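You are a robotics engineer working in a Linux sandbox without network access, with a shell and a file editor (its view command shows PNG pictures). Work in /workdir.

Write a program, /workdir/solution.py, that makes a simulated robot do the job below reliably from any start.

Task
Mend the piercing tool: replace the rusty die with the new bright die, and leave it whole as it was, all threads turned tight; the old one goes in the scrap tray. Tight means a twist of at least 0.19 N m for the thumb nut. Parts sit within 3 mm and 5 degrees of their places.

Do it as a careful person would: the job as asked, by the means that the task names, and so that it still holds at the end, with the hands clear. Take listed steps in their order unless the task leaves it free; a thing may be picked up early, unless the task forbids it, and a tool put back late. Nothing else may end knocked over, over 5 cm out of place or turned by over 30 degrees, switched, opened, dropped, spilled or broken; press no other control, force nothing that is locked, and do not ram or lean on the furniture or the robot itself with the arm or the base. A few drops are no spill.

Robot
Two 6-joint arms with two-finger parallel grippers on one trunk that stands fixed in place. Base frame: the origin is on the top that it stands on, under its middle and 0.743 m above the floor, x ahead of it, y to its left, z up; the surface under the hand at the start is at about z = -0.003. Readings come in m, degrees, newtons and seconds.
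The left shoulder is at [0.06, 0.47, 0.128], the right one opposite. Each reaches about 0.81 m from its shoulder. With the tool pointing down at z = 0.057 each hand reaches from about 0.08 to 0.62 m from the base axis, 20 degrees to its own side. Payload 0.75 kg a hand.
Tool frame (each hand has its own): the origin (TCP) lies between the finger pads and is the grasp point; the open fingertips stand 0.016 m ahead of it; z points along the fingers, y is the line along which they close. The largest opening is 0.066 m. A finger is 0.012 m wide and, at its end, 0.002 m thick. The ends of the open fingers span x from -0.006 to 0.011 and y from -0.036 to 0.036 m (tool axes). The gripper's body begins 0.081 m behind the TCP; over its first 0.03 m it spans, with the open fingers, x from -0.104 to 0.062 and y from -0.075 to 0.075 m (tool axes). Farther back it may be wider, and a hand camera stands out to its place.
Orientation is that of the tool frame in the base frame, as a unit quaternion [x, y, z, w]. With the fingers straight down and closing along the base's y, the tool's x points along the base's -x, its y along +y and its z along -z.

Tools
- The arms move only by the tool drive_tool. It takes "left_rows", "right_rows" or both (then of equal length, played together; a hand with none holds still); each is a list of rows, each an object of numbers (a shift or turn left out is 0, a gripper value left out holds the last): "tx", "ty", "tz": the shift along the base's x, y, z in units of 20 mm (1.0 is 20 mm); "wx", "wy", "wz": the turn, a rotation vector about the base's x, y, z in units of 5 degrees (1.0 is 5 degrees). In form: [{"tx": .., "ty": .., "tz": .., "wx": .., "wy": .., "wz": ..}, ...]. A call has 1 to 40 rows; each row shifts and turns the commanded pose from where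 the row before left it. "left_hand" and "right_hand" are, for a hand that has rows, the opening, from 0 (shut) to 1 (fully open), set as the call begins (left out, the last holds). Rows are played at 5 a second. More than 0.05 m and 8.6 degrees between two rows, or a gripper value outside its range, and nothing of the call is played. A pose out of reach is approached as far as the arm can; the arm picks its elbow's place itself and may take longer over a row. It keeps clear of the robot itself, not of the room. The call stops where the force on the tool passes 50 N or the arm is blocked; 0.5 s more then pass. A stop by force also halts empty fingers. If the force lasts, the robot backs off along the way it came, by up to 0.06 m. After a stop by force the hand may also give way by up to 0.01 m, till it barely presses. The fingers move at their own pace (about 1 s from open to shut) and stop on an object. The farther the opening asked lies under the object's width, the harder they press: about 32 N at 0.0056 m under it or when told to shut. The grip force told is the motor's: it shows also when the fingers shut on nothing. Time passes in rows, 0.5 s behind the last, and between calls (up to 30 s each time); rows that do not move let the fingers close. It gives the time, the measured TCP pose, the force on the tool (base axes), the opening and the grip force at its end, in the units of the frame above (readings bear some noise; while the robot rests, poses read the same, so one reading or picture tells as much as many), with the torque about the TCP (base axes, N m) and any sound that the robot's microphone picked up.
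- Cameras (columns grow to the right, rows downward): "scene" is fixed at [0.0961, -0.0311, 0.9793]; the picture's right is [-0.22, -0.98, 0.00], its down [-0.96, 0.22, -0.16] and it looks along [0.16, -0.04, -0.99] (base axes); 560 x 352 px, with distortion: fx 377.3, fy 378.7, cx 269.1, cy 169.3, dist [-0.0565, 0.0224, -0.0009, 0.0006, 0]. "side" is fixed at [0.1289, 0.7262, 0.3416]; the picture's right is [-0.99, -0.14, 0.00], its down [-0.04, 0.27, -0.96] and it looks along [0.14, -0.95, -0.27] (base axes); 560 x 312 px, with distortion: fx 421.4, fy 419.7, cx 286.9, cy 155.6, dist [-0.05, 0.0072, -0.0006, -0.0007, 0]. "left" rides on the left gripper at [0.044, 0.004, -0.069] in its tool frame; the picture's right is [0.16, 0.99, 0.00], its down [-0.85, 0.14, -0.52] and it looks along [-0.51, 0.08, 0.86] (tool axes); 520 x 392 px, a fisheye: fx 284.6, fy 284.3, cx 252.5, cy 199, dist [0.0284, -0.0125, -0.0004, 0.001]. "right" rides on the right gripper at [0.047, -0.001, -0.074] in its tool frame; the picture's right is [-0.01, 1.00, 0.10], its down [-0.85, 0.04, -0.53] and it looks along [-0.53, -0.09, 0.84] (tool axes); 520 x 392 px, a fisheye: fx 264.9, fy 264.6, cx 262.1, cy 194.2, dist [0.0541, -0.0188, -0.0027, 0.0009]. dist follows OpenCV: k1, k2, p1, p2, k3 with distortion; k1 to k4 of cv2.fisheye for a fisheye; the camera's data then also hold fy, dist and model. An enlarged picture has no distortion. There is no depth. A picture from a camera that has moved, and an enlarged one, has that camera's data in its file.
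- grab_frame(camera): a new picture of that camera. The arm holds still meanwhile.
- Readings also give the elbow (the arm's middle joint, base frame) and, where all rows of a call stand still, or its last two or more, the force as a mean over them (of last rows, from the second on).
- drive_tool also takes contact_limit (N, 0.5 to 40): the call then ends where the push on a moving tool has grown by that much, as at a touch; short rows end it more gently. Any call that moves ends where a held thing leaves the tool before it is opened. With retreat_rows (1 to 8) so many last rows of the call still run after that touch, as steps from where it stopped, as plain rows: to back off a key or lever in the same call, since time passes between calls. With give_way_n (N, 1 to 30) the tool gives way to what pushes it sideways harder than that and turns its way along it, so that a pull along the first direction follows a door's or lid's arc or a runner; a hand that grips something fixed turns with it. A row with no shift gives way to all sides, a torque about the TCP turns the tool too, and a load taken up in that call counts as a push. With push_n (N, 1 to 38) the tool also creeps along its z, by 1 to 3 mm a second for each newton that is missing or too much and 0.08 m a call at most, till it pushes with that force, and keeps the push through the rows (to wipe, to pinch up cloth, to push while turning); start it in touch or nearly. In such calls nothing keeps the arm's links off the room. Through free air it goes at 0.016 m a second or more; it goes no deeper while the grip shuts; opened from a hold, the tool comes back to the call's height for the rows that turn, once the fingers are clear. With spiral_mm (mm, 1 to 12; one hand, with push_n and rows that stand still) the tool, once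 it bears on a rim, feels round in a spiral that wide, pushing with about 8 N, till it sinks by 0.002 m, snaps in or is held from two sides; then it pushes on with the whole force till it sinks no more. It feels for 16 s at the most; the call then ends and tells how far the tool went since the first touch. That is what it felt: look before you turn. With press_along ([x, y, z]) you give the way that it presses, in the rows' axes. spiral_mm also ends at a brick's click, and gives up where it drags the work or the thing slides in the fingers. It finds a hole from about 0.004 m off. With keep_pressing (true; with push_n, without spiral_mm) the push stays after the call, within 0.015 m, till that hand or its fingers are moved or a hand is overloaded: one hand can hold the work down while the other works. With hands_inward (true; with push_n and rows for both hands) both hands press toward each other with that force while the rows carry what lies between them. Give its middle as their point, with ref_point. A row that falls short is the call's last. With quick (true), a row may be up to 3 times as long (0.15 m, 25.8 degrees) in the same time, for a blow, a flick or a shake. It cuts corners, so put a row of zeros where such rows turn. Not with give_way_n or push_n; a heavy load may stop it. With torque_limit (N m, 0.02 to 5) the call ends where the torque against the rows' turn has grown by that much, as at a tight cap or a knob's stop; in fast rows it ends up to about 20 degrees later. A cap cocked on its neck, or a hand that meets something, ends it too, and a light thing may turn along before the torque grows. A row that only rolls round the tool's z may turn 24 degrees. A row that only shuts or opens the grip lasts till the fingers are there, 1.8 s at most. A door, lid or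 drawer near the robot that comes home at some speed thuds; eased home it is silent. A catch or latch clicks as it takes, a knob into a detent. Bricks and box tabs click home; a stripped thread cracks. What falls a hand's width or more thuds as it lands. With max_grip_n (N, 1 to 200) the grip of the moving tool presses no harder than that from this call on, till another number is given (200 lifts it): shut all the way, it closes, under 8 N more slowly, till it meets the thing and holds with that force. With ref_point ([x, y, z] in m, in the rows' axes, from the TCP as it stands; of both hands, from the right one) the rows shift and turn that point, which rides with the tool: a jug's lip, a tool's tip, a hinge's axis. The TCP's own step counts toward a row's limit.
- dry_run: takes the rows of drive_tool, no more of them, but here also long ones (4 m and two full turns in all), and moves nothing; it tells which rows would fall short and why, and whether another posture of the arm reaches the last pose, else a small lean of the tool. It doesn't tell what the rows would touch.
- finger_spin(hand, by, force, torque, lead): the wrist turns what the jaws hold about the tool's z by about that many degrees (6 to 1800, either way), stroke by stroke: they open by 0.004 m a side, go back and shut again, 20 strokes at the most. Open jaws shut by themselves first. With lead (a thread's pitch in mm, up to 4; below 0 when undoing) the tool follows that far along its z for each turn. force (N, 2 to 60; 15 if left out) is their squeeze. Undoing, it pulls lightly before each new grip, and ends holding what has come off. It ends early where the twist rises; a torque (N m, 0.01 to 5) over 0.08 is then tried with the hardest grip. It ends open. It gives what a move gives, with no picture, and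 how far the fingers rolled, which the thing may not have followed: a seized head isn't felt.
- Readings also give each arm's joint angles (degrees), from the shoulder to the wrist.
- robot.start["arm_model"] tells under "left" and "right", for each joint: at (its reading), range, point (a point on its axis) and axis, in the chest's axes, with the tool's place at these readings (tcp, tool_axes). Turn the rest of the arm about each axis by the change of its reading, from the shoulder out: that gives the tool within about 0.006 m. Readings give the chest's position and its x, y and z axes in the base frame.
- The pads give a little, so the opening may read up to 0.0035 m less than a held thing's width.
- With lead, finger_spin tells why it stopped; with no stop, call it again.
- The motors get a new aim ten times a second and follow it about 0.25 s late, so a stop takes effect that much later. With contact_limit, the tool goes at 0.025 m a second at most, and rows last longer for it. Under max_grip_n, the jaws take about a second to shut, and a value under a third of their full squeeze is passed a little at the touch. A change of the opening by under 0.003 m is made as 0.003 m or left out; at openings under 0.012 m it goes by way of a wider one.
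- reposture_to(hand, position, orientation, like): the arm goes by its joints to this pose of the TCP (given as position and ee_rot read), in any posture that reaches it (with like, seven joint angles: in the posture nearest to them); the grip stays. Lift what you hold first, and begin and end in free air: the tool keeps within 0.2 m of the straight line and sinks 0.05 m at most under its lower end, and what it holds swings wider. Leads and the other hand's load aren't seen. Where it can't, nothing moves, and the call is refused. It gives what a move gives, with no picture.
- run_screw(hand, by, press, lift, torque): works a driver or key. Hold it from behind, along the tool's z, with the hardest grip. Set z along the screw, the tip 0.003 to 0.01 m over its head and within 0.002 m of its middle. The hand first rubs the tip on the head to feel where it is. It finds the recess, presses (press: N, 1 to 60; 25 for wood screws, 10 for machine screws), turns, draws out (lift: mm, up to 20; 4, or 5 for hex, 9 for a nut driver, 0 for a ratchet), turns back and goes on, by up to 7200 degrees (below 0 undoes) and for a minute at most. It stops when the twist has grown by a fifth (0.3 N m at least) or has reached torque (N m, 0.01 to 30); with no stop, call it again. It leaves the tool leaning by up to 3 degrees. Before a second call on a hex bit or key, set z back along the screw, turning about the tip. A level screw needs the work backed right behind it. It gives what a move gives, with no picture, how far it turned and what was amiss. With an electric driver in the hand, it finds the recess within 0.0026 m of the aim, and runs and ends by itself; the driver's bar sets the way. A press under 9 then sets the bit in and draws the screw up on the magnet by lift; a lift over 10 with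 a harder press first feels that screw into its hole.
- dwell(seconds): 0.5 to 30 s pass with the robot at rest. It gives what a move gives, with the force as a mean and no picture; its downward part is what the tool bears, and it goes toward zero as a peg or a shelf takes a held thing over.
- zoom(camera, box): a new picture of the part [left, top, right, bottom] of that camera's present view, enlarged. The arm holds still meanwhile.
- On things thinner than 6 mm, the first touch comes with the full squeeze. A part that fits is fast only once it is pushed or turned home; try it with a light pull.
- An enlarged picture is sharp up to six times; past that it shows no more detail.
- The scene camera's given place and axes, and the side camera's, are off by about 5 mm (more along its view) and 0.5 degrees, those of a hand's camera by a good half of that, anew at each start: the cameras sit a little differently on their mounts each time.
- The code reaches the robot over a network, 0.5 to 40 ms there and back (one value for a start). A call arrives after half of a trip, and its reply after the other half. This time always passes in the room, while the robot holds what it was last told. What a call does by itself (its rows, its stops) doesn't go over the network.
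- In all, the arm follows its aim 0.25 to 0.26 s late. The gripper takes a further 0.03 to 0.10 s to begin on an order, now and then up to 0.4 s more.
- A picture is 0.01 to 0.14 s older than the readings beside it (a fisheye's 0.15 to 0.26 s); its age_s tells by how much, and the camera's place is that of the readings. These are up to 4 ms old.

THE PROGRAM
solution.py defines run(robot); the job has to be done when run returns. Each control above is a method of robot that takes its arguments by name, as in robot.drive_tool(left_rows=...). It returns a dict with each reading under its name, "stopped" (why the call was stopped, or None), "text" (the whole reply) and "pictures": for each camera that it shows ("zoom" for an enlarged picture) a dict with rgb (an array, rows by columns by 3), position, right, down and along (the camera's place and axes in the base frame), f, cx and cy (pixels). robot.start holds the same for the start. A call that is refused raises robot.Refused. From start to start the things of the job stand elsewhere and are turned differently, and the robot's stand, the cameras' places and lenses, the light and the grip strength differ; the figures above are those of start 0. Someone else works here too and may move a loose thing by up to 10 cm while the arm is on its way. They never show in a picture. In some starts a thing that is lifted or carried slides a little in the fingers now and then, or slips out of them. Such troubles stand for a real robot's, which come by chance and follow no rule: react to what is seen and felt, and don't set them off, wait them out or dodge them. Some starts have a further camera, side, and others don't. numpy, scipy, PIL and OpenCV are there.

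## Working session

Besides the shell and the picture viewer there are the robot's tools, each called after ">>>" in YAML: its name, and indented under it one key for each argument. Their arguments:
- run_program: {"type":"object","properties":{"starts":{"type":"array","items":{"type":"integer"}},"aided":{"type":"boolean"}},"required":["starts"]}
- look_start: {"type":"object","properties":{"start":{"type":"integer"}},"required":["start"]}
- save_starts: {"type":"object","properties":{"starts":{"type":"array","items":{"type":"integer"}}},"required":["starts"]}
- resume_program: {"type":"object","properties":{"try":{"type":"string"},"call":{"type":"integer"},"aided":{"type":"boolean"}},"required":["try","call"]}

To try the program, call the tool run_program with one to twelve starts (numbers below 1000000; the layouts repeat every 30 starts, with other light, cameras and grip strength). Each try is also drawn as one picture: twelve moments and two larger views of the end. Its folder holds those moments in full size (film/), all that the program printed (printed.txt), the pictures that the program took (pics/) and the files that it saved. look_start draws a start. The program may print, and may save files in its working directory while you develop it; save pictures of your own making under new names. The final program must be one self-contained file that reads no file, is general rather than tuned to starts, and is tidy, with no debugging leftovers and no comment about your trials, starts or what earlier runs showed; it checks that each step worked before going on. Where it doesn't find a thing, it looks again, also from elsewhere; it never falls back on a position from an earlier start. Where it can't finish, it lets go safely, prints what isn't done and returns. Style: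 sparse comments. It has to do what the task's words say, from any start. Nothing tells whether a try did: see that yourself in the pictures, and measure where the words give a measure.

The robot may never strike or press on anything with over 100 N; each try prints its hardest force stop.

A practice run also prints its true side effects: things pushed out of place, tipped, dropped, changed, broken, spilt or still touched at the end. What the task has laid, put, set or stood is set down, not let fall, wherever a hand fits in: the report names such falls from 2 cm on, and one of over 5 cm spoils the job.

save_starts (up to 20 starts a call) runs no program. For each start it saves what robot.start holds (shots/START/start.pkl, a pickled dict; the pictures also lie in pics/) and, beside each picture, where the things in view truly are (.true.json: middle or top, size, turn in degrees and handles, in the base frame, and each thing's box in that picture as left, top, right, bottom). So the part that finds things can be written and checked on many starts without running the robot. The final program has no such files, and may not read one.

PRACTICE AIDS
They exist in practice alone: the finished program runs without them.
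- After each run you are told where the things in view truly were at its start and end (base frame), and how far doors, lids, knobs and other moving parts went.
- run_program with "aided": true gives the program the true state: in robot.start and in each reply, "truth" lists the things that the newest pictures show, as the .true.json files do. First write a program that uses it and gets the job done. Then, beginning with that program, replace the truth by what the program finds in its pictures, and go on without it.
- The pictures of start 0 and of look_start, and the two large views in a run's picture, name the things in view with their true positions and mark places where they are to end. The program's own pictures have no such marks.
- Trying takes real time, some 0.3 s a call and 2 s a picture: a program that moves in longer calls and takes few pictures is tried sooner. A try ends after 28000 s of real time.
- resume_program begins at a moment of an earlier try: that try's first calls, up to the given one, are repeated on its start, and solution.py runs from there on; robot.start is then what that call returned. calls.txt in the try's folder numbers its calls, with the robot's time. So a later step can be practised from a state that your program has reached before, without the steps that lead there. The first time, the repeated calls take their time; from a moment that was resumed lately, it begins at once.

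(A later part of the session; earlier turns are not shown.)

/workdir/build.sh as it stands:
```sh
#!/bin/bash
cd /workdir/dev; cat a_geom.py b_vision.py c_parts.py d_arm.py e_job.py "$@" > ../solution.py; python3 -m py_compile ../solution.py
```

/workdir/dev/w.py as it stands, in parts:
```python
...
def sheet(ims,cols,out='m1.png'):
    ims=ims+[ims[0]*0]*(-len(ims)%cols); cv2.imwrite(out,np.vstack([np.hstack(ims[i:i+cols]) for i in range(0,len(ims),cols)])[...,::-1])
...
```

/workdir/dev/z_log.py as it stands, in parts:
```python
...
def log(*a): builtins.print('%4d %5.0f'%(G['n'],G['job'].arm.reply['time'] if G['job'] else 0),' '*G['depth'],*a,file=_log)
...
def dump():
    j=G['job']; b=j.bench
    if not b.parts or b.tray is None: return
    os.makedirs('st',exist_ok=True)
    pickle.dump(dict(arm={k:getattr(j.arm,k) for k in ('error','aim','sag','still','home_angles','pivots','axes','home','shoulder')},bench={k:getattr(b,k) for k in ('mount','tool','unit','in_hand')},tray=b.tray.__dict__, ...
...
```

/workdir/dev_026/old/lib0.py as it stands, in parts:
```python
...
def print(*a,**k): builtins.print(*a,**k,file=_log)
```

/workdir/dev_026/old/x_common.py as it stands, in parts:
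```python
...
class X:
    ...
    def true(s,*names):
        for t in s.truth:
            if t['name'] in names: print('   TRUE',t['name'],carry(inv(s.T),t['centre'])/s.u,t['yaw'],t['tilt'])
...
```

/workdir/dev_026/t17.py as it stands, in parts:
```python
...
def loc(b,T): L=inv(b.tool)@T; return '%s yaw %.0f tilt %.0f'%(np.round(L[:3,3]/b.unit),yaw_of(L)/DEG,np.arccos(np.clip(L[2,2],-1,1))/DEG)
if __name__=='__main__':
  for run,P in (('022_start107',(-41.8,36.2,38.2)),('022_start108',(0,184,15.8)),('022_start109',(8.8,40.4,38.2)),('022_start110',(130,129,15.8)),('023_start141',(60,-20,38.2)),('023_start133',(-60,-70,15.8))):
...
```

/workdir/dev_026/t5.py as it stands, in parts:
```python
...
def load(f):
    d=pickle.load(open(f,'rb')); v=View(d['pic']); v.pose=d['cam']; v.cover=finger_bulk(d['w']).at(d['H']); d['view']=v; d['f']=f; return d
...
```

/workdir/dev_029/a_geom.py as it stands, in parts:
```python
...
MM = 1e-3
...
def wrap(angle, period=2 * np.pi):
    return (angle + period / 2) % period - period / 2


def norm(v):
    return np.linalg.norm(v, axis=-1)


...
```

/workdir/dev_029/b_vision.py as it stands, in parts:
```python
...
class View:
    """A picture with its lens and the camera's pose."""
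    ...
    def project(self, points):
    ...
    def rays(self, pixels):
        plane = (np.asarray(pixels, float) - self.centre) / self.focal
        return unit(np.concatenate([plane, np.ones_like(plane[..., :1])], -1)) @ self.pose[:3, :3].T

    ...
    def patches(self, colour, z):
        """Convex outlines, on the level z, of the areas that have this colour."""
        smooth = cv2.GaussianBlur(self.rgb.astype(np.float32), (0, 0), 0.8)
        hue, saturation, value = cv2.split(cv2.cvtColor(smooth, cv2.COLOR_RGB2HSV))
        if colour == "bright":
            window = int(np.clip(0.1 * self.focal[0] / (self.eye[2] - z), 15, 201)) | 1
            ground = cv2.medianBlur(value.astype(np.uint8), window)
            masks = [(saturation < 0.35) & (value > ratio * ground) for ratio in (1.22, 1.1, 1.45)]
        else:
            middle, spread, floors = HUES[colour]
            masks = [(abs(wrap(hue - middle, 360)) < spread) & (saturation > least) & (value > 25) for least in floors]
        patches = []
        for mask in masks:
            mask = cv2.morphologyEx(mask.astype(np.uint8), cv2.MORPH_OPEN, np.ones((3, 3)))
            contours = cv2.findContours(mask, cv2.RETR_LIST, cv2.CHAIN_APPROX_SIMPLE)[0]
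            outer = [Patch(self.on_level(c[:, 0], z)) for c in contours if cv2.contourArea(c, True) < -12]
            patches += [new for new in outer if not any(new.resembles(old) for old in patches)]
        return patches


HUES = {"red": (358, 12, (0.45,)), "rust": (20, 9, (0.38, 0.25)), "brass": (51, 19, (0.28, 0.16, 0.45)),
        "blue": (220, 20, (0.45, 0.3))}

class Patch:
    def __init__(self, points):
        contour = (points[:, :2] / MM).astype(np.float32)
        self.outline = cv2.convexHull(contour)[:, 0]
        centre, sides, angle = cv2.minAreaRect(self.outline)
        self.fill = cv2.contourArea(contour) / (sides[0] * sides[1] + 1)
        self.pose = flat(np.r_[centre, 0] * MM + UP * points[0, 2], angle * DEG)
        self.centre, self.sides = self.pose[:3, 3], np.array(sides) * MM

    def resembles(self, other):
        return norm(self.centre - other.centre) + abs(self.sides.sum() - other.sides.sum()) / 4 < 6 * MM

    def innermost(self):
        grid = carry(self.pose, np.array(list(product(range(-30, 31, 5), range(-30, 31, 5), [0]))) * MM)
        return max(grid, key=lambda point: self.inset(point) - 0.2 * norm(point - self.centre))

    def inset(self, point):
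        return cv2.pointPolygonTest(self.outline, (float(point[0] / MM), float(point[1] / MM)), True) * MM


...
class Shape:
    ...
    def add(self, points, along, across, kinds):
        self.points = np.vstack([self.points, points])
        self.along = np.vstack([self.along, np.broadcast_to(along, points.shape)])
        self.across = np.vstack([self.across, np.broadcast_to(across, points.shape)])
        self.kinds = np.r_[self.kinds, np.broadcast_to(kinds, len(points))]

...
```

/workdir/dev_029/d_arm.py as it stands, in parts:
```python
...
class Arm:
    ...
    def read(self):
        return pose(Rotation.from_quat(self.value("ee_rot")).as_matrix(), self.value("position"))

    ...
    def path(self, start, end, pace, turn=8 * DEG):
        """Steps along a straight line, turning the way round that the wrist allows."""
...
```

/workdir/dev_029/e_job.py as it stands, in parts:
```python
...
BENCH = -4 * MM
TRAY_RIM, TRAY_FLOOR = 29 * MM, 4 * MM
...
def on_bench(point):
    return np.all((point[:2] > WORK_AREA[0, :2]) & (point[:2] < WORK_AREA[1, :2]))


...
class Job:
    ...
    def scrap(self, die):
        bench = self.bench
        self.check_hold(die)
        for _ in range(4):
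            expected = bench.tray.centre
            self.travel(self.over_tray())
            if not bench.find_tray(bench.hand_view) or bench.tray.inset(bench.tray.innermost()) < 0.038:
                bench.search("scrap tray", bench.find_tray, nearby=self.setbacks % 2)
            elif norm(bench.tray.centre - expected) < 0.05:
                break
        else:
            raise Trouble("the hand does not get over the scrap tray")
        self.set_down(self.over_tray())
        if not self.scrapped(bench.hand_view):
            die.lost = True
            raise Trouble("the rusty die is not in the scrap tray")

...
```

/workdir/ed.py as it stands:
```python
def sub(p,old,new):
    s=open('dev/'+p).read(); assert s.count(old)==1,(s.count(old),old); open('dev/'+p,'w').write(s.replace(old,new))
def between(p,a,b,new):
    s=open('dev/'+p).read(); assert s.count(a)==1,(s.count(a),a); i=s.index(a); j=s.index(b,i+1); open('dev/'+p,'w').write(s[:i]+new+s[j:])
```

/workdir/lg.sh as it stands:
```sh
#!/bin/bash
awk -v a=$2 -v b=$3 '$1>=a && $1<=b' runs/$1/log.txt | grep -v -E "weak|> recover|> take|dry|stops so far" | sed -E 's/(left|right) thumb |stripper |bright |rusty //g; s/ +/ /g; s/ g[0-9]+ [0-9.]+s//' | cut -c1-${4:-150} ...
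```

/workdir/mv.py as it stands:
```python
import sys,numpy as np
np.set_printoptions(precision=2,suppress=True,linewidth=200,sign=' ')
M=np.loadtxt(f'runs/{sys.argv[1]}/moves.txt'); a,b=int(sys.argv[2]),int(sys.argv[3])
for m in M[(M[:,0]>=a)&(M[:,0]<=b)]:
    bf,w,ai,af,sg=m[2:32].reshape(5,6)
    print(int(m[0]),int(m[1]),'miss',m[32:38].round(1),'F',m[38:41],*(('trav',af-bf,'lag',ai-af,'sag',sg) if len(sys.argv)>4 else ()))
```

```bash
cd /workdir && python3 mv.py 029_start196 410 432 | cut -c1-220; sed -n 426,431p runs/029_start196/calls.txt | cut -c1-400; grep -n "^ 428" runs/029_start196/log.txt | cut -c1-900; ./lg.sh 029_start196 445 520
```

```text
412 1 miss [-0.6  0.4 -0.2  0.2  0.1  0.1] F [ 1.5  0.   0.4]
416 1 miss [ 0.6 -0.2 -0.4 -0.4 -0.2 -0.1] F [ 0.3  0.3  0.9]
417 1 miss [-0.2  0.5 -0.5 -0.  -0.1 -0.4] F [ 2.5  4.1 -2.4]
418 1 miss [-0.4 -0.4 -0.1 -0.2 -0.  -0.2] F [ 0.6  2.5 -2.2]
419 1 miss [-1.   0.3  0.3  0.   0.   0.3] F [ 0.8  0.8 -1.7]
420 1 miss [ 0.7 -0.8  0.1  0.   0.   0.1] F [ 0.2  0.3 -1.2]
421 1 miss [ 1.  -0.5  0.4 -0.1  0.  -0.1] F [-1.4 -3.7 -0.7]
422 1 miss [ 0.2  0.5  0.2  0.1 -0.1 -0.2] F [ 2.   2.9  0.5]
423 1 miss [-1.3 -0.2 -0.3 -0.   0.3  0.3] F [-0.1  1.1 -0.4]
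424 1 miss [-0.1  0.9 -0.   0.3  0.   0.4] F [-1.8 -1.4 -1.3]
425 1 miss [ 1.5  0.1 -0.  -0.  -0.5 -0.4] F [ 0.6 -0.1 -0.5]
426 1 miss [-0.9 -0.5 -0.  -0.1  0.1 -0.2] F [ 0.5  0.5 -1.5]
427 1 miss [ 0.  -0.6  0.1 -0.3 -0.1  0. ] F [-2.1 -2.3 -0.8]
430 1 miss [-0.8  0.1 -1.4 -0.5  0.1  0.1] F [ 1.4  0.6 -3.4]
426 449.4 s drive_tool
427 450.2 s drive_tool
428 451.3 s drive_tool
429 452.0 s drive_tool
430 453.4 s drive_tool
431 454.1 s drive_tool
207: 428   450   !! TEXT stopped in row 1 (right hand): the force on the tool passed its limit at 50 N (the readings are from after the stop); the commanded pose is now the measured one ['stops so far: 1, the hardest at 50 N', 'stopped in row 1 (right hand): the force on the tool passed its limit at 50 N (the readings are from after the stop); the commanded pose is now the measured one']
208: 428   451   !! TROUBLE in lower  : a move ended early (stopped in row 1 (right hand): the force on the tool passed its limit at 50 N (the readings are from after the stop); the commanded pose is now the measured one) | hand [-39.9   1.1  74.3] yaw -46.0 tilt 179.8 w 0.0248
209: 428   451  > recover 
 446 469 lower 3 [-0.21 0.73 -0.01 0.27 -0.19 -0.46] [-1.1 2. 11.6]
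 448 472 let_go 
 450 473 sight nut True 0.89/446 h1.00 [-0.3 52.1 22.8] yaw -167.2 tilt 0.1
 450 473 !! TROUBLE in start_thread nut : the nut needs another grip | hand [-2.4 49.5 65.9] yaw 179.9 tilt 172.7 w 0.035
 457 480 find nut True 0.90/469 h1.00 [-0.6 51.2 24.7] yaw -167.3 tilt 0.6
 458 480 choose nut [-0.5 51.4 44.9] yaw -165.0 tilt 179.4 open 39
 461 509 locate 0.87/321 h1.00 [-4.7 2.16 3.36 0.35 0.84 -3.56]
 462 509 sight nut True 0.90/451 h1.00 [-0.1 52.3 22.9] yaw -167.3 tilt 0.1
 464 512 settle 2 [-0.04 -0.95 0.07 -0.21 0.29 0.14]
 466 513 sight nut True 0.88/450 h1.00 [-0.5 51.8 22.7] yaw -167.0 tilt 0.2
 469 516 settle 3 [-0.01 -0.05 -0.17 -0.04 -0.13 0.14]
 471 518 shut 2 0.0255 32.9
 473 520 lift 9.3 of 10.0 [ 1.6 0.9 -2.5]
 473 520 > start_thread nut
 475 521 sight nut True 0.93/400 h1.00 [ 0.8 51.5 32. ] yaw -167.2 tilt 0.2 in hand [-0.21 -0.12 19.84] [ 0.03 -0.19]
 479 527 locate 0.94/276 h1.00 [-4.1 1.37 2.92 0.11 0.98 -3.56]
 480 528 settle 1 [ 0.56 -0.36 -0.53 -0.33 -0.15 0.3 ]
 482 529 sight nut True 0.93/398 h1.00 [-39.5 0.4 63. ] yaw -48.0 tilt 0.6 in hand [-0.24 -0.1 19.86] [ 0.06 -0.27]
 483 529 locate 0.92/242 h1.00 [-4.11 1.3 2.7 0.11 1.01 -3.58]
 484 530 settle 1 [-0.1 -0.12 -0.73 -0.36 -0.01 0.2 ]
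 487 533 lower 3 [-0.1 0.48 0.27 -0.07 0.21 -0.06] [-2.8 -3.5 11.2]
 488 537 roll 320 [-40.3 -0.4 71.5] yaw -5.0 tilt 179.2 T 0.06 F [-1.7 -2.5 9.5] w 0.0255 33.1
 490 539 comes_away False [-40.3 -0.4 71.5] yaw -5.4 tilt 179.4
 490 539 > tighten nut
 494 545 sight nut True 0.90/447 h1.00 [-40.5 -0.3 52.3] yaw -8.1 tilt 0.2
 498 549 settle 4 [ 0.35 -0.54 -0.29 -0.04 0.1 -0.29]
 500 551 shut 2 0.0252 32.6
 501 555 roll 320 [-40.5 -0.1 72.5] yaw -6.0 tilt 179.5 T 0.08 F [ 0. -1.7 0.1] w 0.0248 33.4
 505 561 sight nut True 0.89/446 h1.00 [-40.4 -0.1 51.2] yaw -10.4 tilt 0.1
 507 563 settle 2 [-0.25 -0.14 -0.09 -0.07 -0.15 -0.04]
 509 565 shut 2 0.0248 32.8
 510 568 roll 320 [-40.5 -0.3 70.8] yaw -5.6 tilt 179.9 T 0.02 F [-0.8 -0.7 -0.8] w 0.0248 33.4
 514 574 sight nut True 0.89/447 h1.00 [-40.4 -0. 50.1] yaw -6.0 tilt 0.2
 517 576 settle 3 [ 0.25 -0.14 -0.22 -0.11 -0.04 0.06]
 519 578 shut 2 0.0255 33.6
 520 582 roll 320 [-39.9 -0.3 68.8] yaw -5.4 tilt 179.4 T 0.06 F [-0.5 4.9 -7.3] w 0.0255 32.5
```

>>> save_starts:
  starts: [1000,1001,1002,1003,1004,1005,1006,1007,1008,1009,1010,1011,1012,1013,1014,1015,1016,1017,1018,1019]

```text
shots/1000: start.pkl, pics/000_scene.true.json, pics/000_right.true.json, pics/000_left.true.json, pics/000_side.true.json
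shots/1001: start.pkl, pics/000_scene.true.json, pics/000_right.true.json, pics/000_left.true.json, pics/000_side.true.json
shots/1002: start.pkl, pics/000_scene.true.json, pics/000_right.true.json, pics/000_left.true.json, pics/000_side.true.json
shots/1003: start.pkl, pics/000_scene.true.json, pics/000_right.true.json, pics/000_left.true.json, pics/000_side.true.json
shots/1004: start.pkl, pics/000_scene.true.json, pics/000_right.true.json, pics/000_left.true.json, pics/000_side.true.json
shots/1005: start.pkl, pics/000_scene.true.json, pics/000_right.true.json, pics/000_left.true.json, pics/000_side.true.json
shots/1006: start.pkl, pics/000_scene.true.json, pics/000_right.true.json, pics/000_left.true.json, pics/000_side.true.json
shots/1007: start.pkl, pics/000_scene.true.json, pics/000_right.true.json, pics/000_left.true.json, pics/000_side.true.json
shots/1008: start.pkl, pics/000_scene.true.json, pics/000_right.true.json, pics/000_left.true.json, pics/000_side.true.json
shots/1009: start.pkl, pics/000_scene.true.json, pics/000_right.true.json, pics/000_left.true.json, pics/000_side.true.json
shots/1010: start.pkl, pics/000_scene.true.json, pics/000_right.true.json, pics/000_left.true.json, pics/000_side.true.json
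shots/1011: start.pkl, pics/000_scene.true.json, pics/000_right.true.json, pics/000_left.true.json, pics/000_side.true.json
shots/1012: start.pkl, pics/000_scene.true.json, pics/000_right.true.json, pics/000_left.true.json, pics/000_side.true.json
shots/1013: start.pkl, pics/000_scene.true.json, pics/000_right.true.json, pics/000_left.true.json, pics/000_side.true.json
shots/1014: start.pkl, pics/000_scene.true.json, pics/000_right.true.json, pics/000_left.true.json, pics/000_side.true.json
shots/1015: start.pkl, pics/000_scene.true.json, pics/000_right.true.json, pics/000_left.true.json, pics/000_side.true.json
shots/1016: start.pkl, pics/000_scene.true.json, pics/000_right.true.json, pics/000_left.true.json, pics/000_side.true.json
shots/1017: start.pkl, pics/000_scene.true.json, pics/000_right.true.json, pics/000_left.true.json, pics/000_side.true.json
shots/1018: start.pkl, pics/000_scene.true.json, pics/000_right.true.json, pics/000_left.true.json, pics/000_side.true.json
shots/1019: start.pkl, pics/000_scene.true.json, pics/000_right.true.json, pics/000_left.true.json, pics/000_side.true.json
```

>>> save_starts:
  starts: [1020,1021,1022,1023,1024,1025,1026,1027,1028,1029,1030,1031,1032,1033,1034,1035,1036,1037,1038,1039]

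```text
shots/1020: start.pkl, pics/000_scene.true.json, pics/000_right.true.json, pics/000_left.true.json, pics/000_side.true.json
shots/1021: start.pkl, pics/000_scene.true.json, pics/000_right.true.json, pics/000_left.true.json, pics/000_side.true.json
shots/1022: start.pkl, pics/000_scene.true.json, pics/000_right.true.json, pics/000_left.true.json, pics/000_side.true.json
shots/1023: start.pkl, pics/000_scene.true.json, pics/000_right.true.json, pics/000_left.true.json, pics/000_side.true.json
shots/1024: start.pkl, pics/000_scene.true.json, pics/000_right.true.json, pics/000_left.true.json, pics/000_side.true.json
shots/1025: start.pkl, pics/000_scene.true.json, pics/000_right.true.json, pics/000_left.true.json, pics/000_side.true.json
shots/1026: start.pkl, pics/000_scene.true.json, pics/000_right.true.json, pics/000_left.true.json, pics/000_side.true.json
shots/1027: start.pkl, pics/000_scene.true.json, pics/000_right.true.json, pics/000_left.true.json, pics/000_side.true.json
shots/1028: start.pkl, pics/000_scene.true.json, pics/000_right.true.json, pics/000_left.true.json, pics/000_side.true.json
shots/1029: start.pkl, pics/000_scene.true.json, pics/000_right.true.json, pics/000_left.true.json, pics/000_side.true.json
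shots/1030: start.pkl, pics/000_scene.true.json, pics/000_right.true.json, pics/000_left.true.json, pics/000_side.true.json
shots/1031: start.pkl, pics/000_scene.true.json, pics/000_right.true.json, pics/000_left.true.json, pics/000_side.true.json
shots/1032: start.pkl, pics/000_scene.true.json, pics/000_right.true.json, pics/000_left.true.json, pics/000_side.true.json
shots/1033: start.pkl, pics/000_scene.true.json, pics/000_right.true.json, pics/000_left.true.json, pics/000_side.true.json
shots/1034: start.pkl, pics/000_scene.true.json, pics/000_right.true.json, pics/000_left.true.json, pics/000_side.true.json
shots/1035: start.pkl, pics/000_scene.true.json, pics/000_right.true.json, pics/000_left.true.json, pics/000_side.true.json
shots/1036: start.pkl, pics/000_scene.true.json, pics/000_right.true.json, pics/000_left.true.json, pics/000_side.true.json
shots/1037: start.pkl, pics/000_scene.true.json, pics/000_right.true.json, pics/000_left.true.json, pics/000_side.true.json
shots/1038: start.pkl, pics/000_scene.true.json, pics/000_right.true.json, pics/000_left.true.json, pics/000_side.true.json
shots/1039: start.pkl, pics/000_scene.true.json, pics/000_right.true.json, pics/000_left.true.json, pics/000_side.true.json
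```

>>> save_starts:
  starts: [1040,1041,1042,1043,1044,1045,1046,1047,1048,1049,1050,1051,1052,1053,1054,1055,1056,1057,1058,1059]

```text
shots/1040: start.pkl, pics/000_scene.true.json, pics/000_right.true.json, pics/000_left.true.json, pics/000_side.true.json
shots/1041: start.pkl, pics/000_scene.true.json, pics/000_right.true.json, pics/000_left.true.json, pics/000_side.true.json
shots/1042: start.pkl, pics/000_scene.true.json, pics/000_right.true.json, pics/000_left.true.json, pics/000_side.true.json
shots/1043: start.pkl, pics/000_scene.true.json, pics/000_right.true.json, pics/000_left.true.json, pics/000_side.true.json
shots/1044: start.pkl, pics/000_scene.true.json, pics/000_right.true.json, pics/000_left.true.json, pics/000_side.true.json
shots/1045: start.pkl, pics/000_scene.true.json, pics/000_right.true.json, pics/000_left.true.json, pics/000_side.true.json
shots/1046: start.pkl, pics/000_scene.true.json, pics/000_right.true.json, pics/000_left.true.json, pics/000_side.true.json
start 1047: the simulator could not run this start; take another
shots/1048: start.pkl, pics/000_scene.true.json, pics/000_right.true.json, pics/000_left.true.json, pics/000_side.true.json
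shots/1049: start.pkl, pics/000_scene.true.json, pics/000_right.true.json, pics/000_left.true.json, pics/000_side.true.json
shots/1050: start.pkl, pics/000_scene.true.json, pics/000_right.true.json, pics/000_left.true.json, pics/000_side.true.json
shots/1051: start.pkl, pics/000_scene.true.json, pics/000_right.true.json, pics/000_left.true.json, pics/000_side.true.json
shots/1052: start.pkl, pics/000_scene.true.json, pics/000_right.true.json, pics/000_left.true.json, pics/000_side.true.json
shots/1053: start.pkl, pics/000_scene.true.json, pics/000_right.true.json, pics/000_left.true.json, pics/000_side.true.json
shots/1054: start.pkl, pics/000_scene.true.json, pics/000_right.true.json, pics/000_left.true.json, pics/000_side.true.json
shots/1055: start.pkl, pics/000_scene.true.json, pics/000_right.true.json, pics/000_left.true.json, pics/000_side.true.json
shots/1056: start.pkl, pics/000_scene.true.json, pics/000_right.true.json, pics/000_left.true.json, pics/000_side.true.json
shots/1057: start.pkl, pics/000_scene.true.json, pics/000_right.true.json, pics/000_left.true.json, pics/000_side.true.json
shots/1058: start.pkl, pics/000_scene.true.json, pics/000_right.true.json, pics/000_left.true.json, pics/000_side.true.json
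shots/1059: start.pkl, pics/000_scene.true.json, pics/000_right.true.json, pics/000_left.true.json, pics/000_side.true.json
```

>>> save_starts:
  starts: [1060,1061,1062,1063,1064,1065,1066,1067,1068,1069,1070,1071,1072,1073,1074,1075,1076,1077,1078,1079]

```text
shots/1060: start.pkl, pics/000_scene.true.json, pics/000_right.true.json, pics/000_left.true.json, pics/000_side.true.json
shots/1061: start.pkl, pics/000_scene.true.json, pics/000_right.true.json, pics/000_left.true.json, pics/000_side.true.json
shots/1062: start.pkl, pics/000_scene.true.json, pics/000_right.true.json, pics/000_left.true.json, pics/000_side.true.json
shots/1063: start.pkl, pics/000_scene.true.json, pics/000_right.true.json, pics/000_left.true.json, pics/000_side.true.json
shots/1064: start.pkl, pics/000_scene.true.json, pics/000_right.true.json, pics/000_left.true.json, pics/000_side.true.json
shots/1065: start.pkl, pics/000_scene.true.json, pics/000_right.true.json, pics/000_left.true.json, pics/000_side.true.json
shots/1066: start.pkl, pics/000_scene.true.json, pics/000_right.true.json, pics/000_left.true.json, pics/000_side.true.json
shots/1067: start.pkl, pics/000_scene.true.json, pics/000_right.true.json, pics/000_left.true.json, pics/000_side.true.json
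shots/1068: start.pkl, pics/000_scene.true.json, pics/000_right.true.json, pics/000_left.true.json, pics/000_side.true.json
shots/1069: start.pkl, pics/000_scene.true.json, pics/000_right.true.json, pics/000_left.true.json, pics/000_side.true.json
shots/1070: start.pkl, pics/000_scene.true.json, pics/000_right.true.json, pics/000_left.true.json, pics/000_side.true.json
shots/1071: start.pkl, pics/000_scene.true.json, pics/000_right.true.json, pics/000_left.true.json, pics/000_side.true.json
shots/1072: start.pkl, pics/000_scene.true.json, pics/000_right.true.json, pics/000_left.true.json, pics/000_side.true.json
shots/1073: start.pkl, pics/000_scene.true.json, pics/000_right.true.json, pics/000_left.true.json, pics/000_side.true.json
shots/1074: start.pkl, pics/000_scene.true.json, pics/000_right.true.json, pics/000_left.true.json, pics/000_side.true.json
shots/1075: start.pkl, pics/000_scene.true.json, pics/000_right.true.json, pics/000_left.true.json, pics/000_side.true.json
shots/1076: start.pkl, pics/000_scene.true.json, pics/000_right.true.json, pics/000_left.true.json, pics/000_side.true.json
shots/1077: start.pkl, pics/000_scene.true.json, pics/000_right.true.json, pics/000_left.true.json, pics/000_side.true.json
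shots/1078: start.pkl, pics/000_scene.true.json, pics/000_right.true.json, pics/000_left.true.json, pics/000_side.true.json
shots/1079: start.pkl, pics/000_scene.true.json, pics/000_right.true.json, pics/000_left.true.json, pics/000_side.true.json
```

>>> save_starts:
  starts: [1080,1081,1082,1083,1084,1085,1086,1087,1088,1089,1090,1091,1092,1093,1094,1095,1096,1097,1098,1099]

```text
shots/1080: start.pkl, pics/000_scene.true.json, pics/000_right.true.json, pics/000_left.true.json, pics/000_side.true.json
shots/1081: start.pkl, pics/000_scene.true.json, pics/000_right.true.json, pics/000_left.true.json, pics/000_side.true.json
shots/1082: start.pkl, pics/000_scene.true.json, pics/000_right.true.json, pics/000_left.true.json, pics/000_side.true.json
shots/1083: start.pkl, pics/000_scene.true.json, pics/000_right.true.json, pics/000_left.true.json, pics/000_side.true.json
shots/1084: start.pkl, pics/000_scene.true.json, pics/000_right.true.json, pics/000_left.true.json, pics/000_side.true.json
shots/1085: start.pkl, pics/000_scene.true.json, pics/000_right.true.json, pics/000_left.true.json, pics/000_side.true.json
shots/1086: start.pkl, pics/000_scene.true.json, pics/000_right.true.json, pics/000_left.true.json, pics/000_side.true.json
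shots/1087: start.pkl, pics/000_scene.true.json, pics/000_right.true.json, pics/000_left.true.json, pics/000_side.true.json
shots/1088: start.pkl, pics/000_scene.true.json, pics/000_right.true.json, pics/000_left.true.json, pics/000_side.true.json
shots/1089: start.pkl, pics/000_scene.true.json, pics/000_right.true.json, pics/000_left.true.json, pics/000_side.true.json
shots/1090: start.pkl, pics/000_scene.true.json, pics/000_right.true.json, pics/000_left.true.json, pics/000_side.true.json
shots/1091: start.pkl, pics/000_scene.true.json, pics/000_right.true.json, pics/000_left.true.json, pics/000_side.true.json
shots/1092: start.pkl, pics/000_scene.true.json, pics/000_right.true.json, pics/000_left.true.json, pics/000_side.true.json
shots/1093: start.pkl, pics/000_scene.true.json, pics/000_right.true.json, pics/000_left.true.json, pics/000_side.true.json
shots/1094: start.pkl, pics/000_scene.true.json, pics/000_right.true.json, pics/000_left.true.json, pics/000_side.true.json
shots/1095: start.pkl, pics/000_scene.true.json, pics/000_right.true.json, pics/000_left.true.json, pics/000_side.true.json
shots/1096: start.pkl, pics/000_scene.true.json, pics/000_right.true.json, pics/000_left.true.json, pics/000_side.true.json
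shots/1097: start.pkl, pics/000_scene.true.json, pics/000_right.true.json, pics/000_left.true.json, pics/000_side.true.json
shots/1098: start.pkl, pics/000_scene.true.json, pics/000_right.true.json, pics/000_left.true.json, pics/000_side.true.json
shots/1099: start.pkl, pics/000_scene.true.json, pics/000_right.true.json, pics/000_left.true.json, pics/000_side.true.json
```

```bash
cd /workdir && cat > dev/t24.py <<'E'
exec(open('dev/w.py').read())
from collections import defaultdict
D=defaultdict(list)
def hsv(c): return cv2.cvtColor(np.float32(c).reshape(1,-1,3),cv2.COLOR_RGB2HSV)[0]
for d in sorted(glob.glob('shots/*')):
    st=pickle.load(open(d+'/start.pkl','rb'))
    for cam in ('scene','right','left'):
        v=View(st['pictures'][cam]); H=cv2.cvtColor(cv2.GaussianBlur(v.rgb.astype(np.float32),(0,0),.6),cv2.COLOR_RGB2HSV)
        for t in json.load(open(f'{d}/pics/000_{cam}.true.json'))['things']:
            if 'box' not in t: continue
            l,u,r,b=np.maximum(t['box'],0); h=H[u:b+1,l:r+1].reshape(-1,3)
            mid,sp,s={'scrap tray':(0,35,.4),'thumb nut':(52,35,.25),'stripper plate':(220,40,.35),'rusty die':(20,16,.35)}.get(t['name'],(0,0,1))
            k=(abs(wrap(h[:,0]-mid,360))<sp)&(h[:,1]>s)&(h[:,2]>25)
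            if k.sum()>(300 if mid==0 else 25): D[t['name'],cam=='scene'].append((d[6:],*np.percentile(wrap(h[k,0]-mid,360)+mid,(10,50,90)),np.median(h[k,1]),np.median(h[k,2])))
for k,v in sorted(D.items()):
    a=np.array([x[1:] for x in v]); print(k,len(v),'hue med: mean %.1f sd %.1f'%(a[:,1].mean(),a[:,1].std()))
    for q in (0,5,50,95,100): print('   ',q,np.percentile(a,q,axis=0))
    print('   ',[v[i][0] for i in np.argsort(a[:,1])[[0,1,2,-3,-2,-1]]])
E
python3 dev/t24.py
```

```text
('rusty die', False) 51 hue med: mean 20.6 sd 8.1
    0 [ 6.42 10.53 12.38  0.36 35.76]
    5 [ 6.83 11.01 14.18  0.38 38.96]
    50 [13.27 18.18 26.72  0.43 53.32]
    95 [ 31.55  34.59  35.77   0.73 174.6 ]
    100 [ 32.76  35.43  35.84   0.92 228.51]
    ['1069', '17', '1050', '0', '1011', '1014']
('rusty die', True) 5 hue med: mean 13.8 sd 1.3
    0 [ 7.44 11.8  16.23  0.4  38.89]
    5 [ 7.54 12.04 16.99  0.4  39.16]
    50 [ 8.31 14.07 20.62  0.44 40.23]
    95 [11.68 15.32 27.47  0.46 50.52]
    100 [11.99 15.45 27.58  0.46 52.31]
    ['1065', '1005', '1089', '1089', '1085', '1084']
('scrap tray', False) 101 hue med: mean 1.0 sd 5.0
    0 [-11.81 -10.56  -9.61   0.56  53.58]
    5 [-8.3  -7.41 -6.77  0.65 85.09]
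    50 [  0.98   1.71   2.38   0.74 114.7 ]
    95 [  6.78   7.59   9.7    0.82 141.71]
    100 [  8.88  15.91  34.45   0.86 184.05]
    ['1079', '1052', '1032', '15', '1027', '1018']
('scrap tray', True) 74 hue med: mean 1.0 sd 4.7
    0 [-13.51 -11.65 -10.12   0.51  54.06]
    5 [-7.39 -6.61 -5.8   0.58 84.62]
    50 [  0.16   1.09   1.78   0.67 105.32]
    95 [  6.33   7.17   8.5    0.75 125.68]
    100 [  9.55  10.33  11.64   0.81 150.21]
    ['1082', '7', '1017', '12', '1092', '6']
('stripper plate', False) 151 hue med: mean 220.1 sd 3.6
    0 [208.24 211.01 211.96   0.44  81.7 ]
    5 [212.77 214.56 215.76   0.48  92.19]
    50 [219.02 220.09 222.36   0.55 117.19]
    95 [224.86 225.96 230.62   0.61 150.74]
    100 [227.78 229.1  234.27   0.66 170.6 ]
    ['1035', '1041', '1001', '1051', '24', '1006']
('stripper plate', True) 129 hue med: mean 220.0 sd 3.7
    0 [207.75 210.46 211.75   0.43  71.88]
    5 [211.84 214.14 215.57   0.46 100.25]
    50 [218.69 220.17 222.72   0.52 121.73]
    95 [225.36 226.35 230.81   0.57 144.97]
    100 [227.54 229.05 235.     0.6  171.16]
    ['1023', '1060', '1097', '1030', '1094', '1039']
('thumb nut', False) 276 hue med: mean 44.3 sd 6.9
    0 [21.48 29.82 30.93  0.26 55.05]
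    5 [ 30.29  35.77  37.43   0.4  107.11]
    50 [ 40.02  42.89  44.84   0.61 169.35]
    95 [ 49.86  58.67  60.21   0.7  247.65]
    100 [ 62.87  76.67  80.32   0.74 253.19]
    ['1006', '1051', '1057', '1065', '22', '1090']
('thumb nut', True) 258 hue med: mean 51.3 sd 6.9
    0 [ 25.52  31.69  32.89   0.29 106.01]
    5 [ 36.2   40.67  41.91   0.33 164.32]
    50 [ 48.7   51.41  53.49   0.43 205.88]
    95 [ 60.42  61.91  68.     0.55 233.75]
    100 [ 66.23  68.27  73.84   0.63 249.58]
    ['1014', '1014', '1082', '1080', '1072', '25']
```

```bash
cd /workdir && cat > dev/t25.py <<'E'
exec(open('dev/w.py').read())
import os
ims=[];seen=set()
for f in sorted(glob.glob('runs/0*/log.txt'))[::-1]:
    run=f.split('/')[1]
    if run.split('start')[1] in seen: continue
    for l in open(f):
        if ' scrapped ' in l:
            p='runs/%s/z/%04d.jpg'%(run,int(l.split()[0]))
            if os.path.exists(p):
                seen.add(run.split('start')[1]); ims.append((p,l.split()[-1])); break
print(len(ims),[p for p,r in ims if r!='True'])
json.dump([p for p,_ in ims],open('/tmp/scr.json','w'))
out=[]
for p,r in ims:
    im=cv2.imread(p)[...,::-1]; h,w=im.shape[:2]; c=cv2.resize(im[h//5:h*9//10,w*3//20:w*17//20],(150,150)); cv2.putText(c,p.split('start')[1].split('/')[0],(2,12),0,.45,(255,255,0),1,cv2.LINE_AA); out.append(c)
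sheet(out[:70],10)
S=[t['size'] for f in glob.glob('shots/*/pics/*.true.json') for t in json.load(open(f))['things'] if t['name']=='scrap tray' and 'centre' in t]
print(np.percentile(S,(0,5,50,95,100),axis=0)*1000)
print({t['name'] for f in glob.glob('shots/*/pics/*.true.json') for t in json.load(open(f))['things']})
E
python3 dev/t25.py
```

```text
65 []
[[141. 102.  28.]
 [141. 102.  28.]
 [158. 108.  30.]
 [162. 117.  32.]
 [162. 117.  32.]]
{'stripper plate', 'scrap tray', 'bright die', 'tool leaflet', 'rusty die', 'die bench bin', 'thumb nut', 'boxed wall switch'}
```

View /workdir/m1.png

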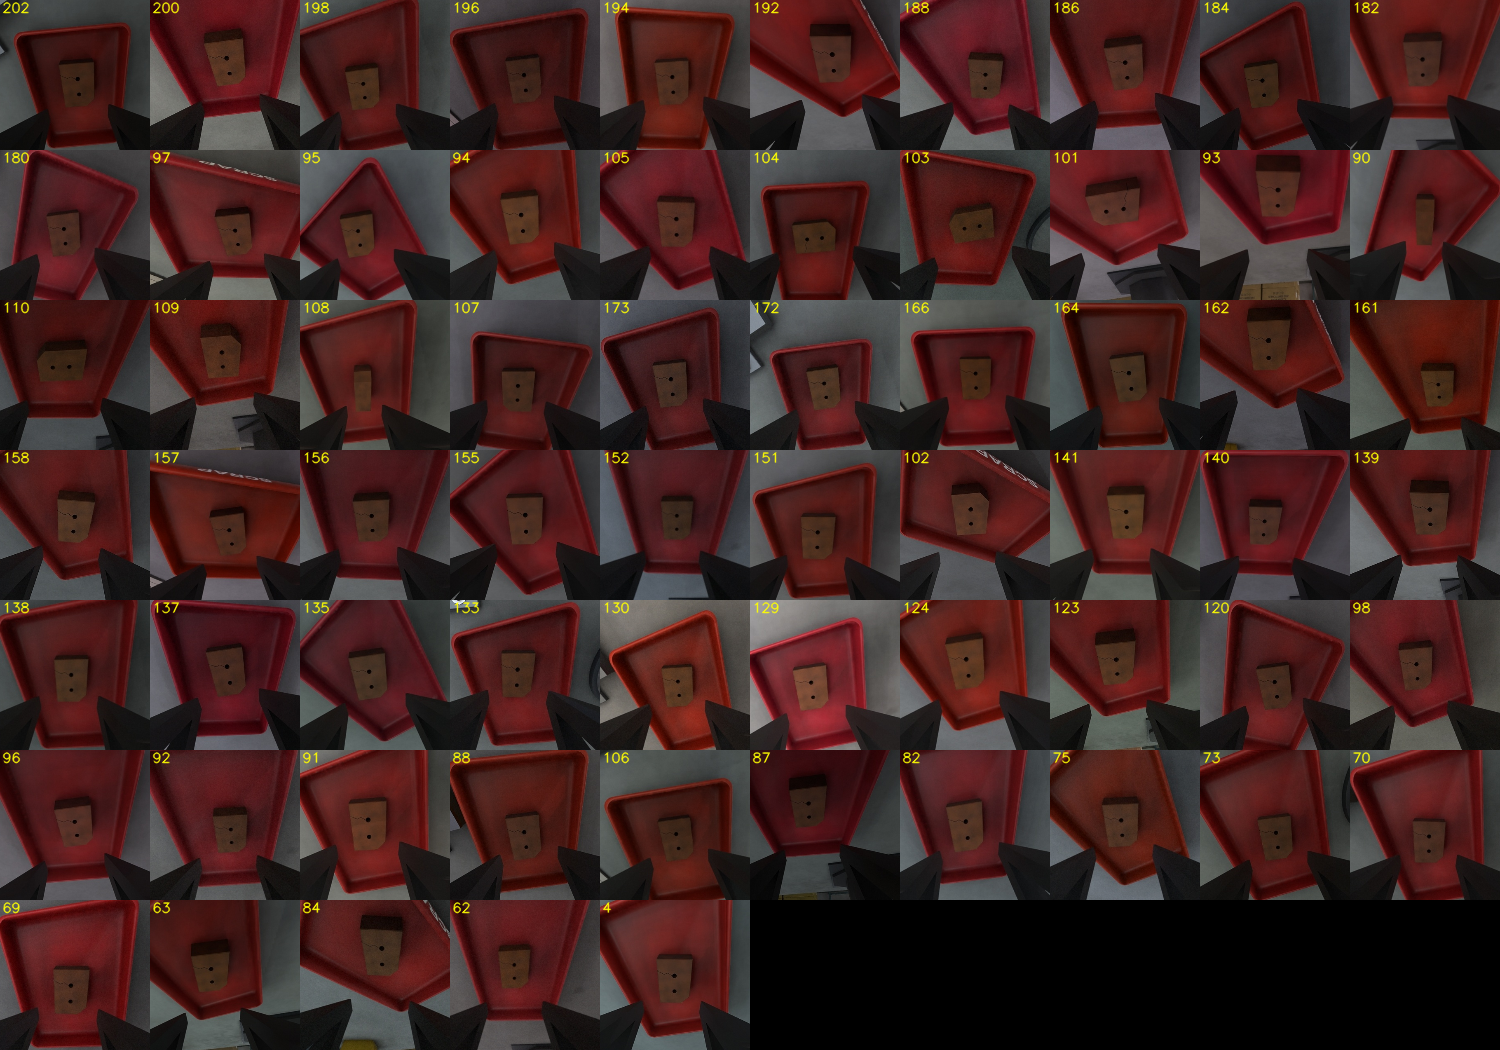

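```bash
cd /workdir && cat > dev/t26.py <<'E'
exec(open('dev/w.py').read())
R=[]
for p in json.load(open('/tmp/scr.json')):
    im=cv2.imread(p)[...,::-1].astype(np.float32); H=cv2.cvtColor(cv2.GaussianBlur(im,(0,0),.8),cv2.COLOR_RGB2HSV); h,w=im.shape[:2]
    hue=wrap(H[...,0],360); red=(abs(hue)<20)&(H[...,1]>.45); th=np.median(hue[red])
    box=np.zeros((h,w),bool); box[int(h*.4):int(h*.72),int(w*.4):int(w*.6)]=1
    m=box&(hue>max(th+5,10))&(hue<45)&(H[...,2]>45); m=cv2.erode(m.astype(np.uint8),np.ones((7,7)))>0
    R.append((*np.percentile(hue[red&~box],(2,50,98)),np.percentile(H[...,1][red],50),*np.percentile(hue[m],(5,50,95)),np.median(H[...,1][m]),np.median(H[...,2][m])))
R=np.array(R); print(np.percentile(R,(0,5,50,95,100),axis=0)); print(R.std(0))
E
python3 dev/t26.py
```

```text
[[-11.57  -7.65  -5.32   0.63  11.1   12.46  14.16   0.49  52.29]
 [ -8.48  -5.82  -2.49   0.65  12.57  14.73  16.14   0.51  60.35]
 [ -1.77   0.82   4.63   0.71  18.81  20.51  22.8    0.57  74.2 ]
 [  4.68   7.37  14.24   0.77  23.61  26.13  28.08   0.65  90.76]
 [  6.05   8.94  18.29   0.85  25.5   27.28  29.14   0.69 118.31]]
[ 3.96  3.99  5.27  0.04  3.65  3.66  3.63  0.04 10.26]
```

```bash
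cd /workdir && python3 - <<'E'
from ed import *
sub('b_vision.py','''            middle, spread, floors = HUES[colour]
            masks = [(abs(wrap(hue - middle, 360)) < spread) & (saturation > least) & (value > 25) for least in floors]
''','''            middles, spread, floors = HUES[colour]
            masks = [(abs(wrap(hue - middle, 360)) < spread) & (saturation > least) & (value > 25)
                     for middle, least in product(middles, floors)]
''')
between('b_vision.py','HUES = {','class Patch','''HUES = {"red": ((0, 9, -9), 11, (0.45, 0.6)), "rust": ((20, 27, 13), 8, (0.38, 0.25)),
        "brass": ((51, 39, 65), 19, (0.28, 0.16, 0.45)), "blue": ((220,), 22, (0.45, 0.3))}


''')
E
cat > dev/t27.py <<'E'
exec(open('dev/w.py').read())
def undist(d):
    v=View(d); d2=dict(d,dist=None,model=None); u=View(d2)
    yy,xx=np.mgrid[:v.height,:v.width]; px=v.project(u.eye+u.rays(np.dstack([xx,yy]))).astype(np.float32)
    d2['rgb']=cv2.remap(v.rgb,px,None,cv2.INTER_LINEAR); return View(d2)
ims=[]
if __name__=='__main__':
  for d in sorted(glob.glob('shots/*')):
    st=pickle.load(open(d+'/start.pkl','rb')); v=undist(st['pictures']['scene'])
    T=[t for f in glob.glob(d+'/pics/*.true.json') for t in json.load(open(f))['things'] if t['name']=='scrap tray']
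    c=np.array(T[0].get('top',T[0].get('centre'))) if T else np.zeros(3)
    P=[p for p in v.patches('red',BENCH+TRAY_RIM) if on_bench(p.centre) and p.sides.min()>.05]
    bad=[p for p in P if norm((p.centre-c)[:2])>.07 or p.sides.max()>.18]
    if bad:
        print(d,[(np.round(p.centre[:2]/MM),np.round(p.sides/MM),round(p.fill,2)) for p in bad][:3]); im=v.rgb.copy(); cv2.putText(im,d,(2,12),0,.45,(255,255,0),1,cv2.LINE_AA); ims.append(im[:,60:480])
  if ims: sheet(ims[:12],4)
E
python3 dev/t27.py
```

```text
(no output)
```

```bash
cd /workdir && python3 - <<'E'
exec(open('dev/w.py').read())
ims=[]
for k in (10,3,7,14,21,28):
  for s in [k]+[x for x in range(1000,1100) if x%30==k][:3]:
    im=cv2.imread(f'shots/{s}/pics/000_scene.png')[...,::-1]; im=cv2.resize(im[:,60:480],None,fx=.62,fy=.62,interpolation=cv2.INTER_AREA); cv2.putText(im,str(s),(2,12),0,.45,(255,255,0),1,cv2.LINE_AA); ims.append(im)
sheet([ims[j*4+i] for i in range(4) for j in range(6)],6)
E
```

```text
(no output)
```

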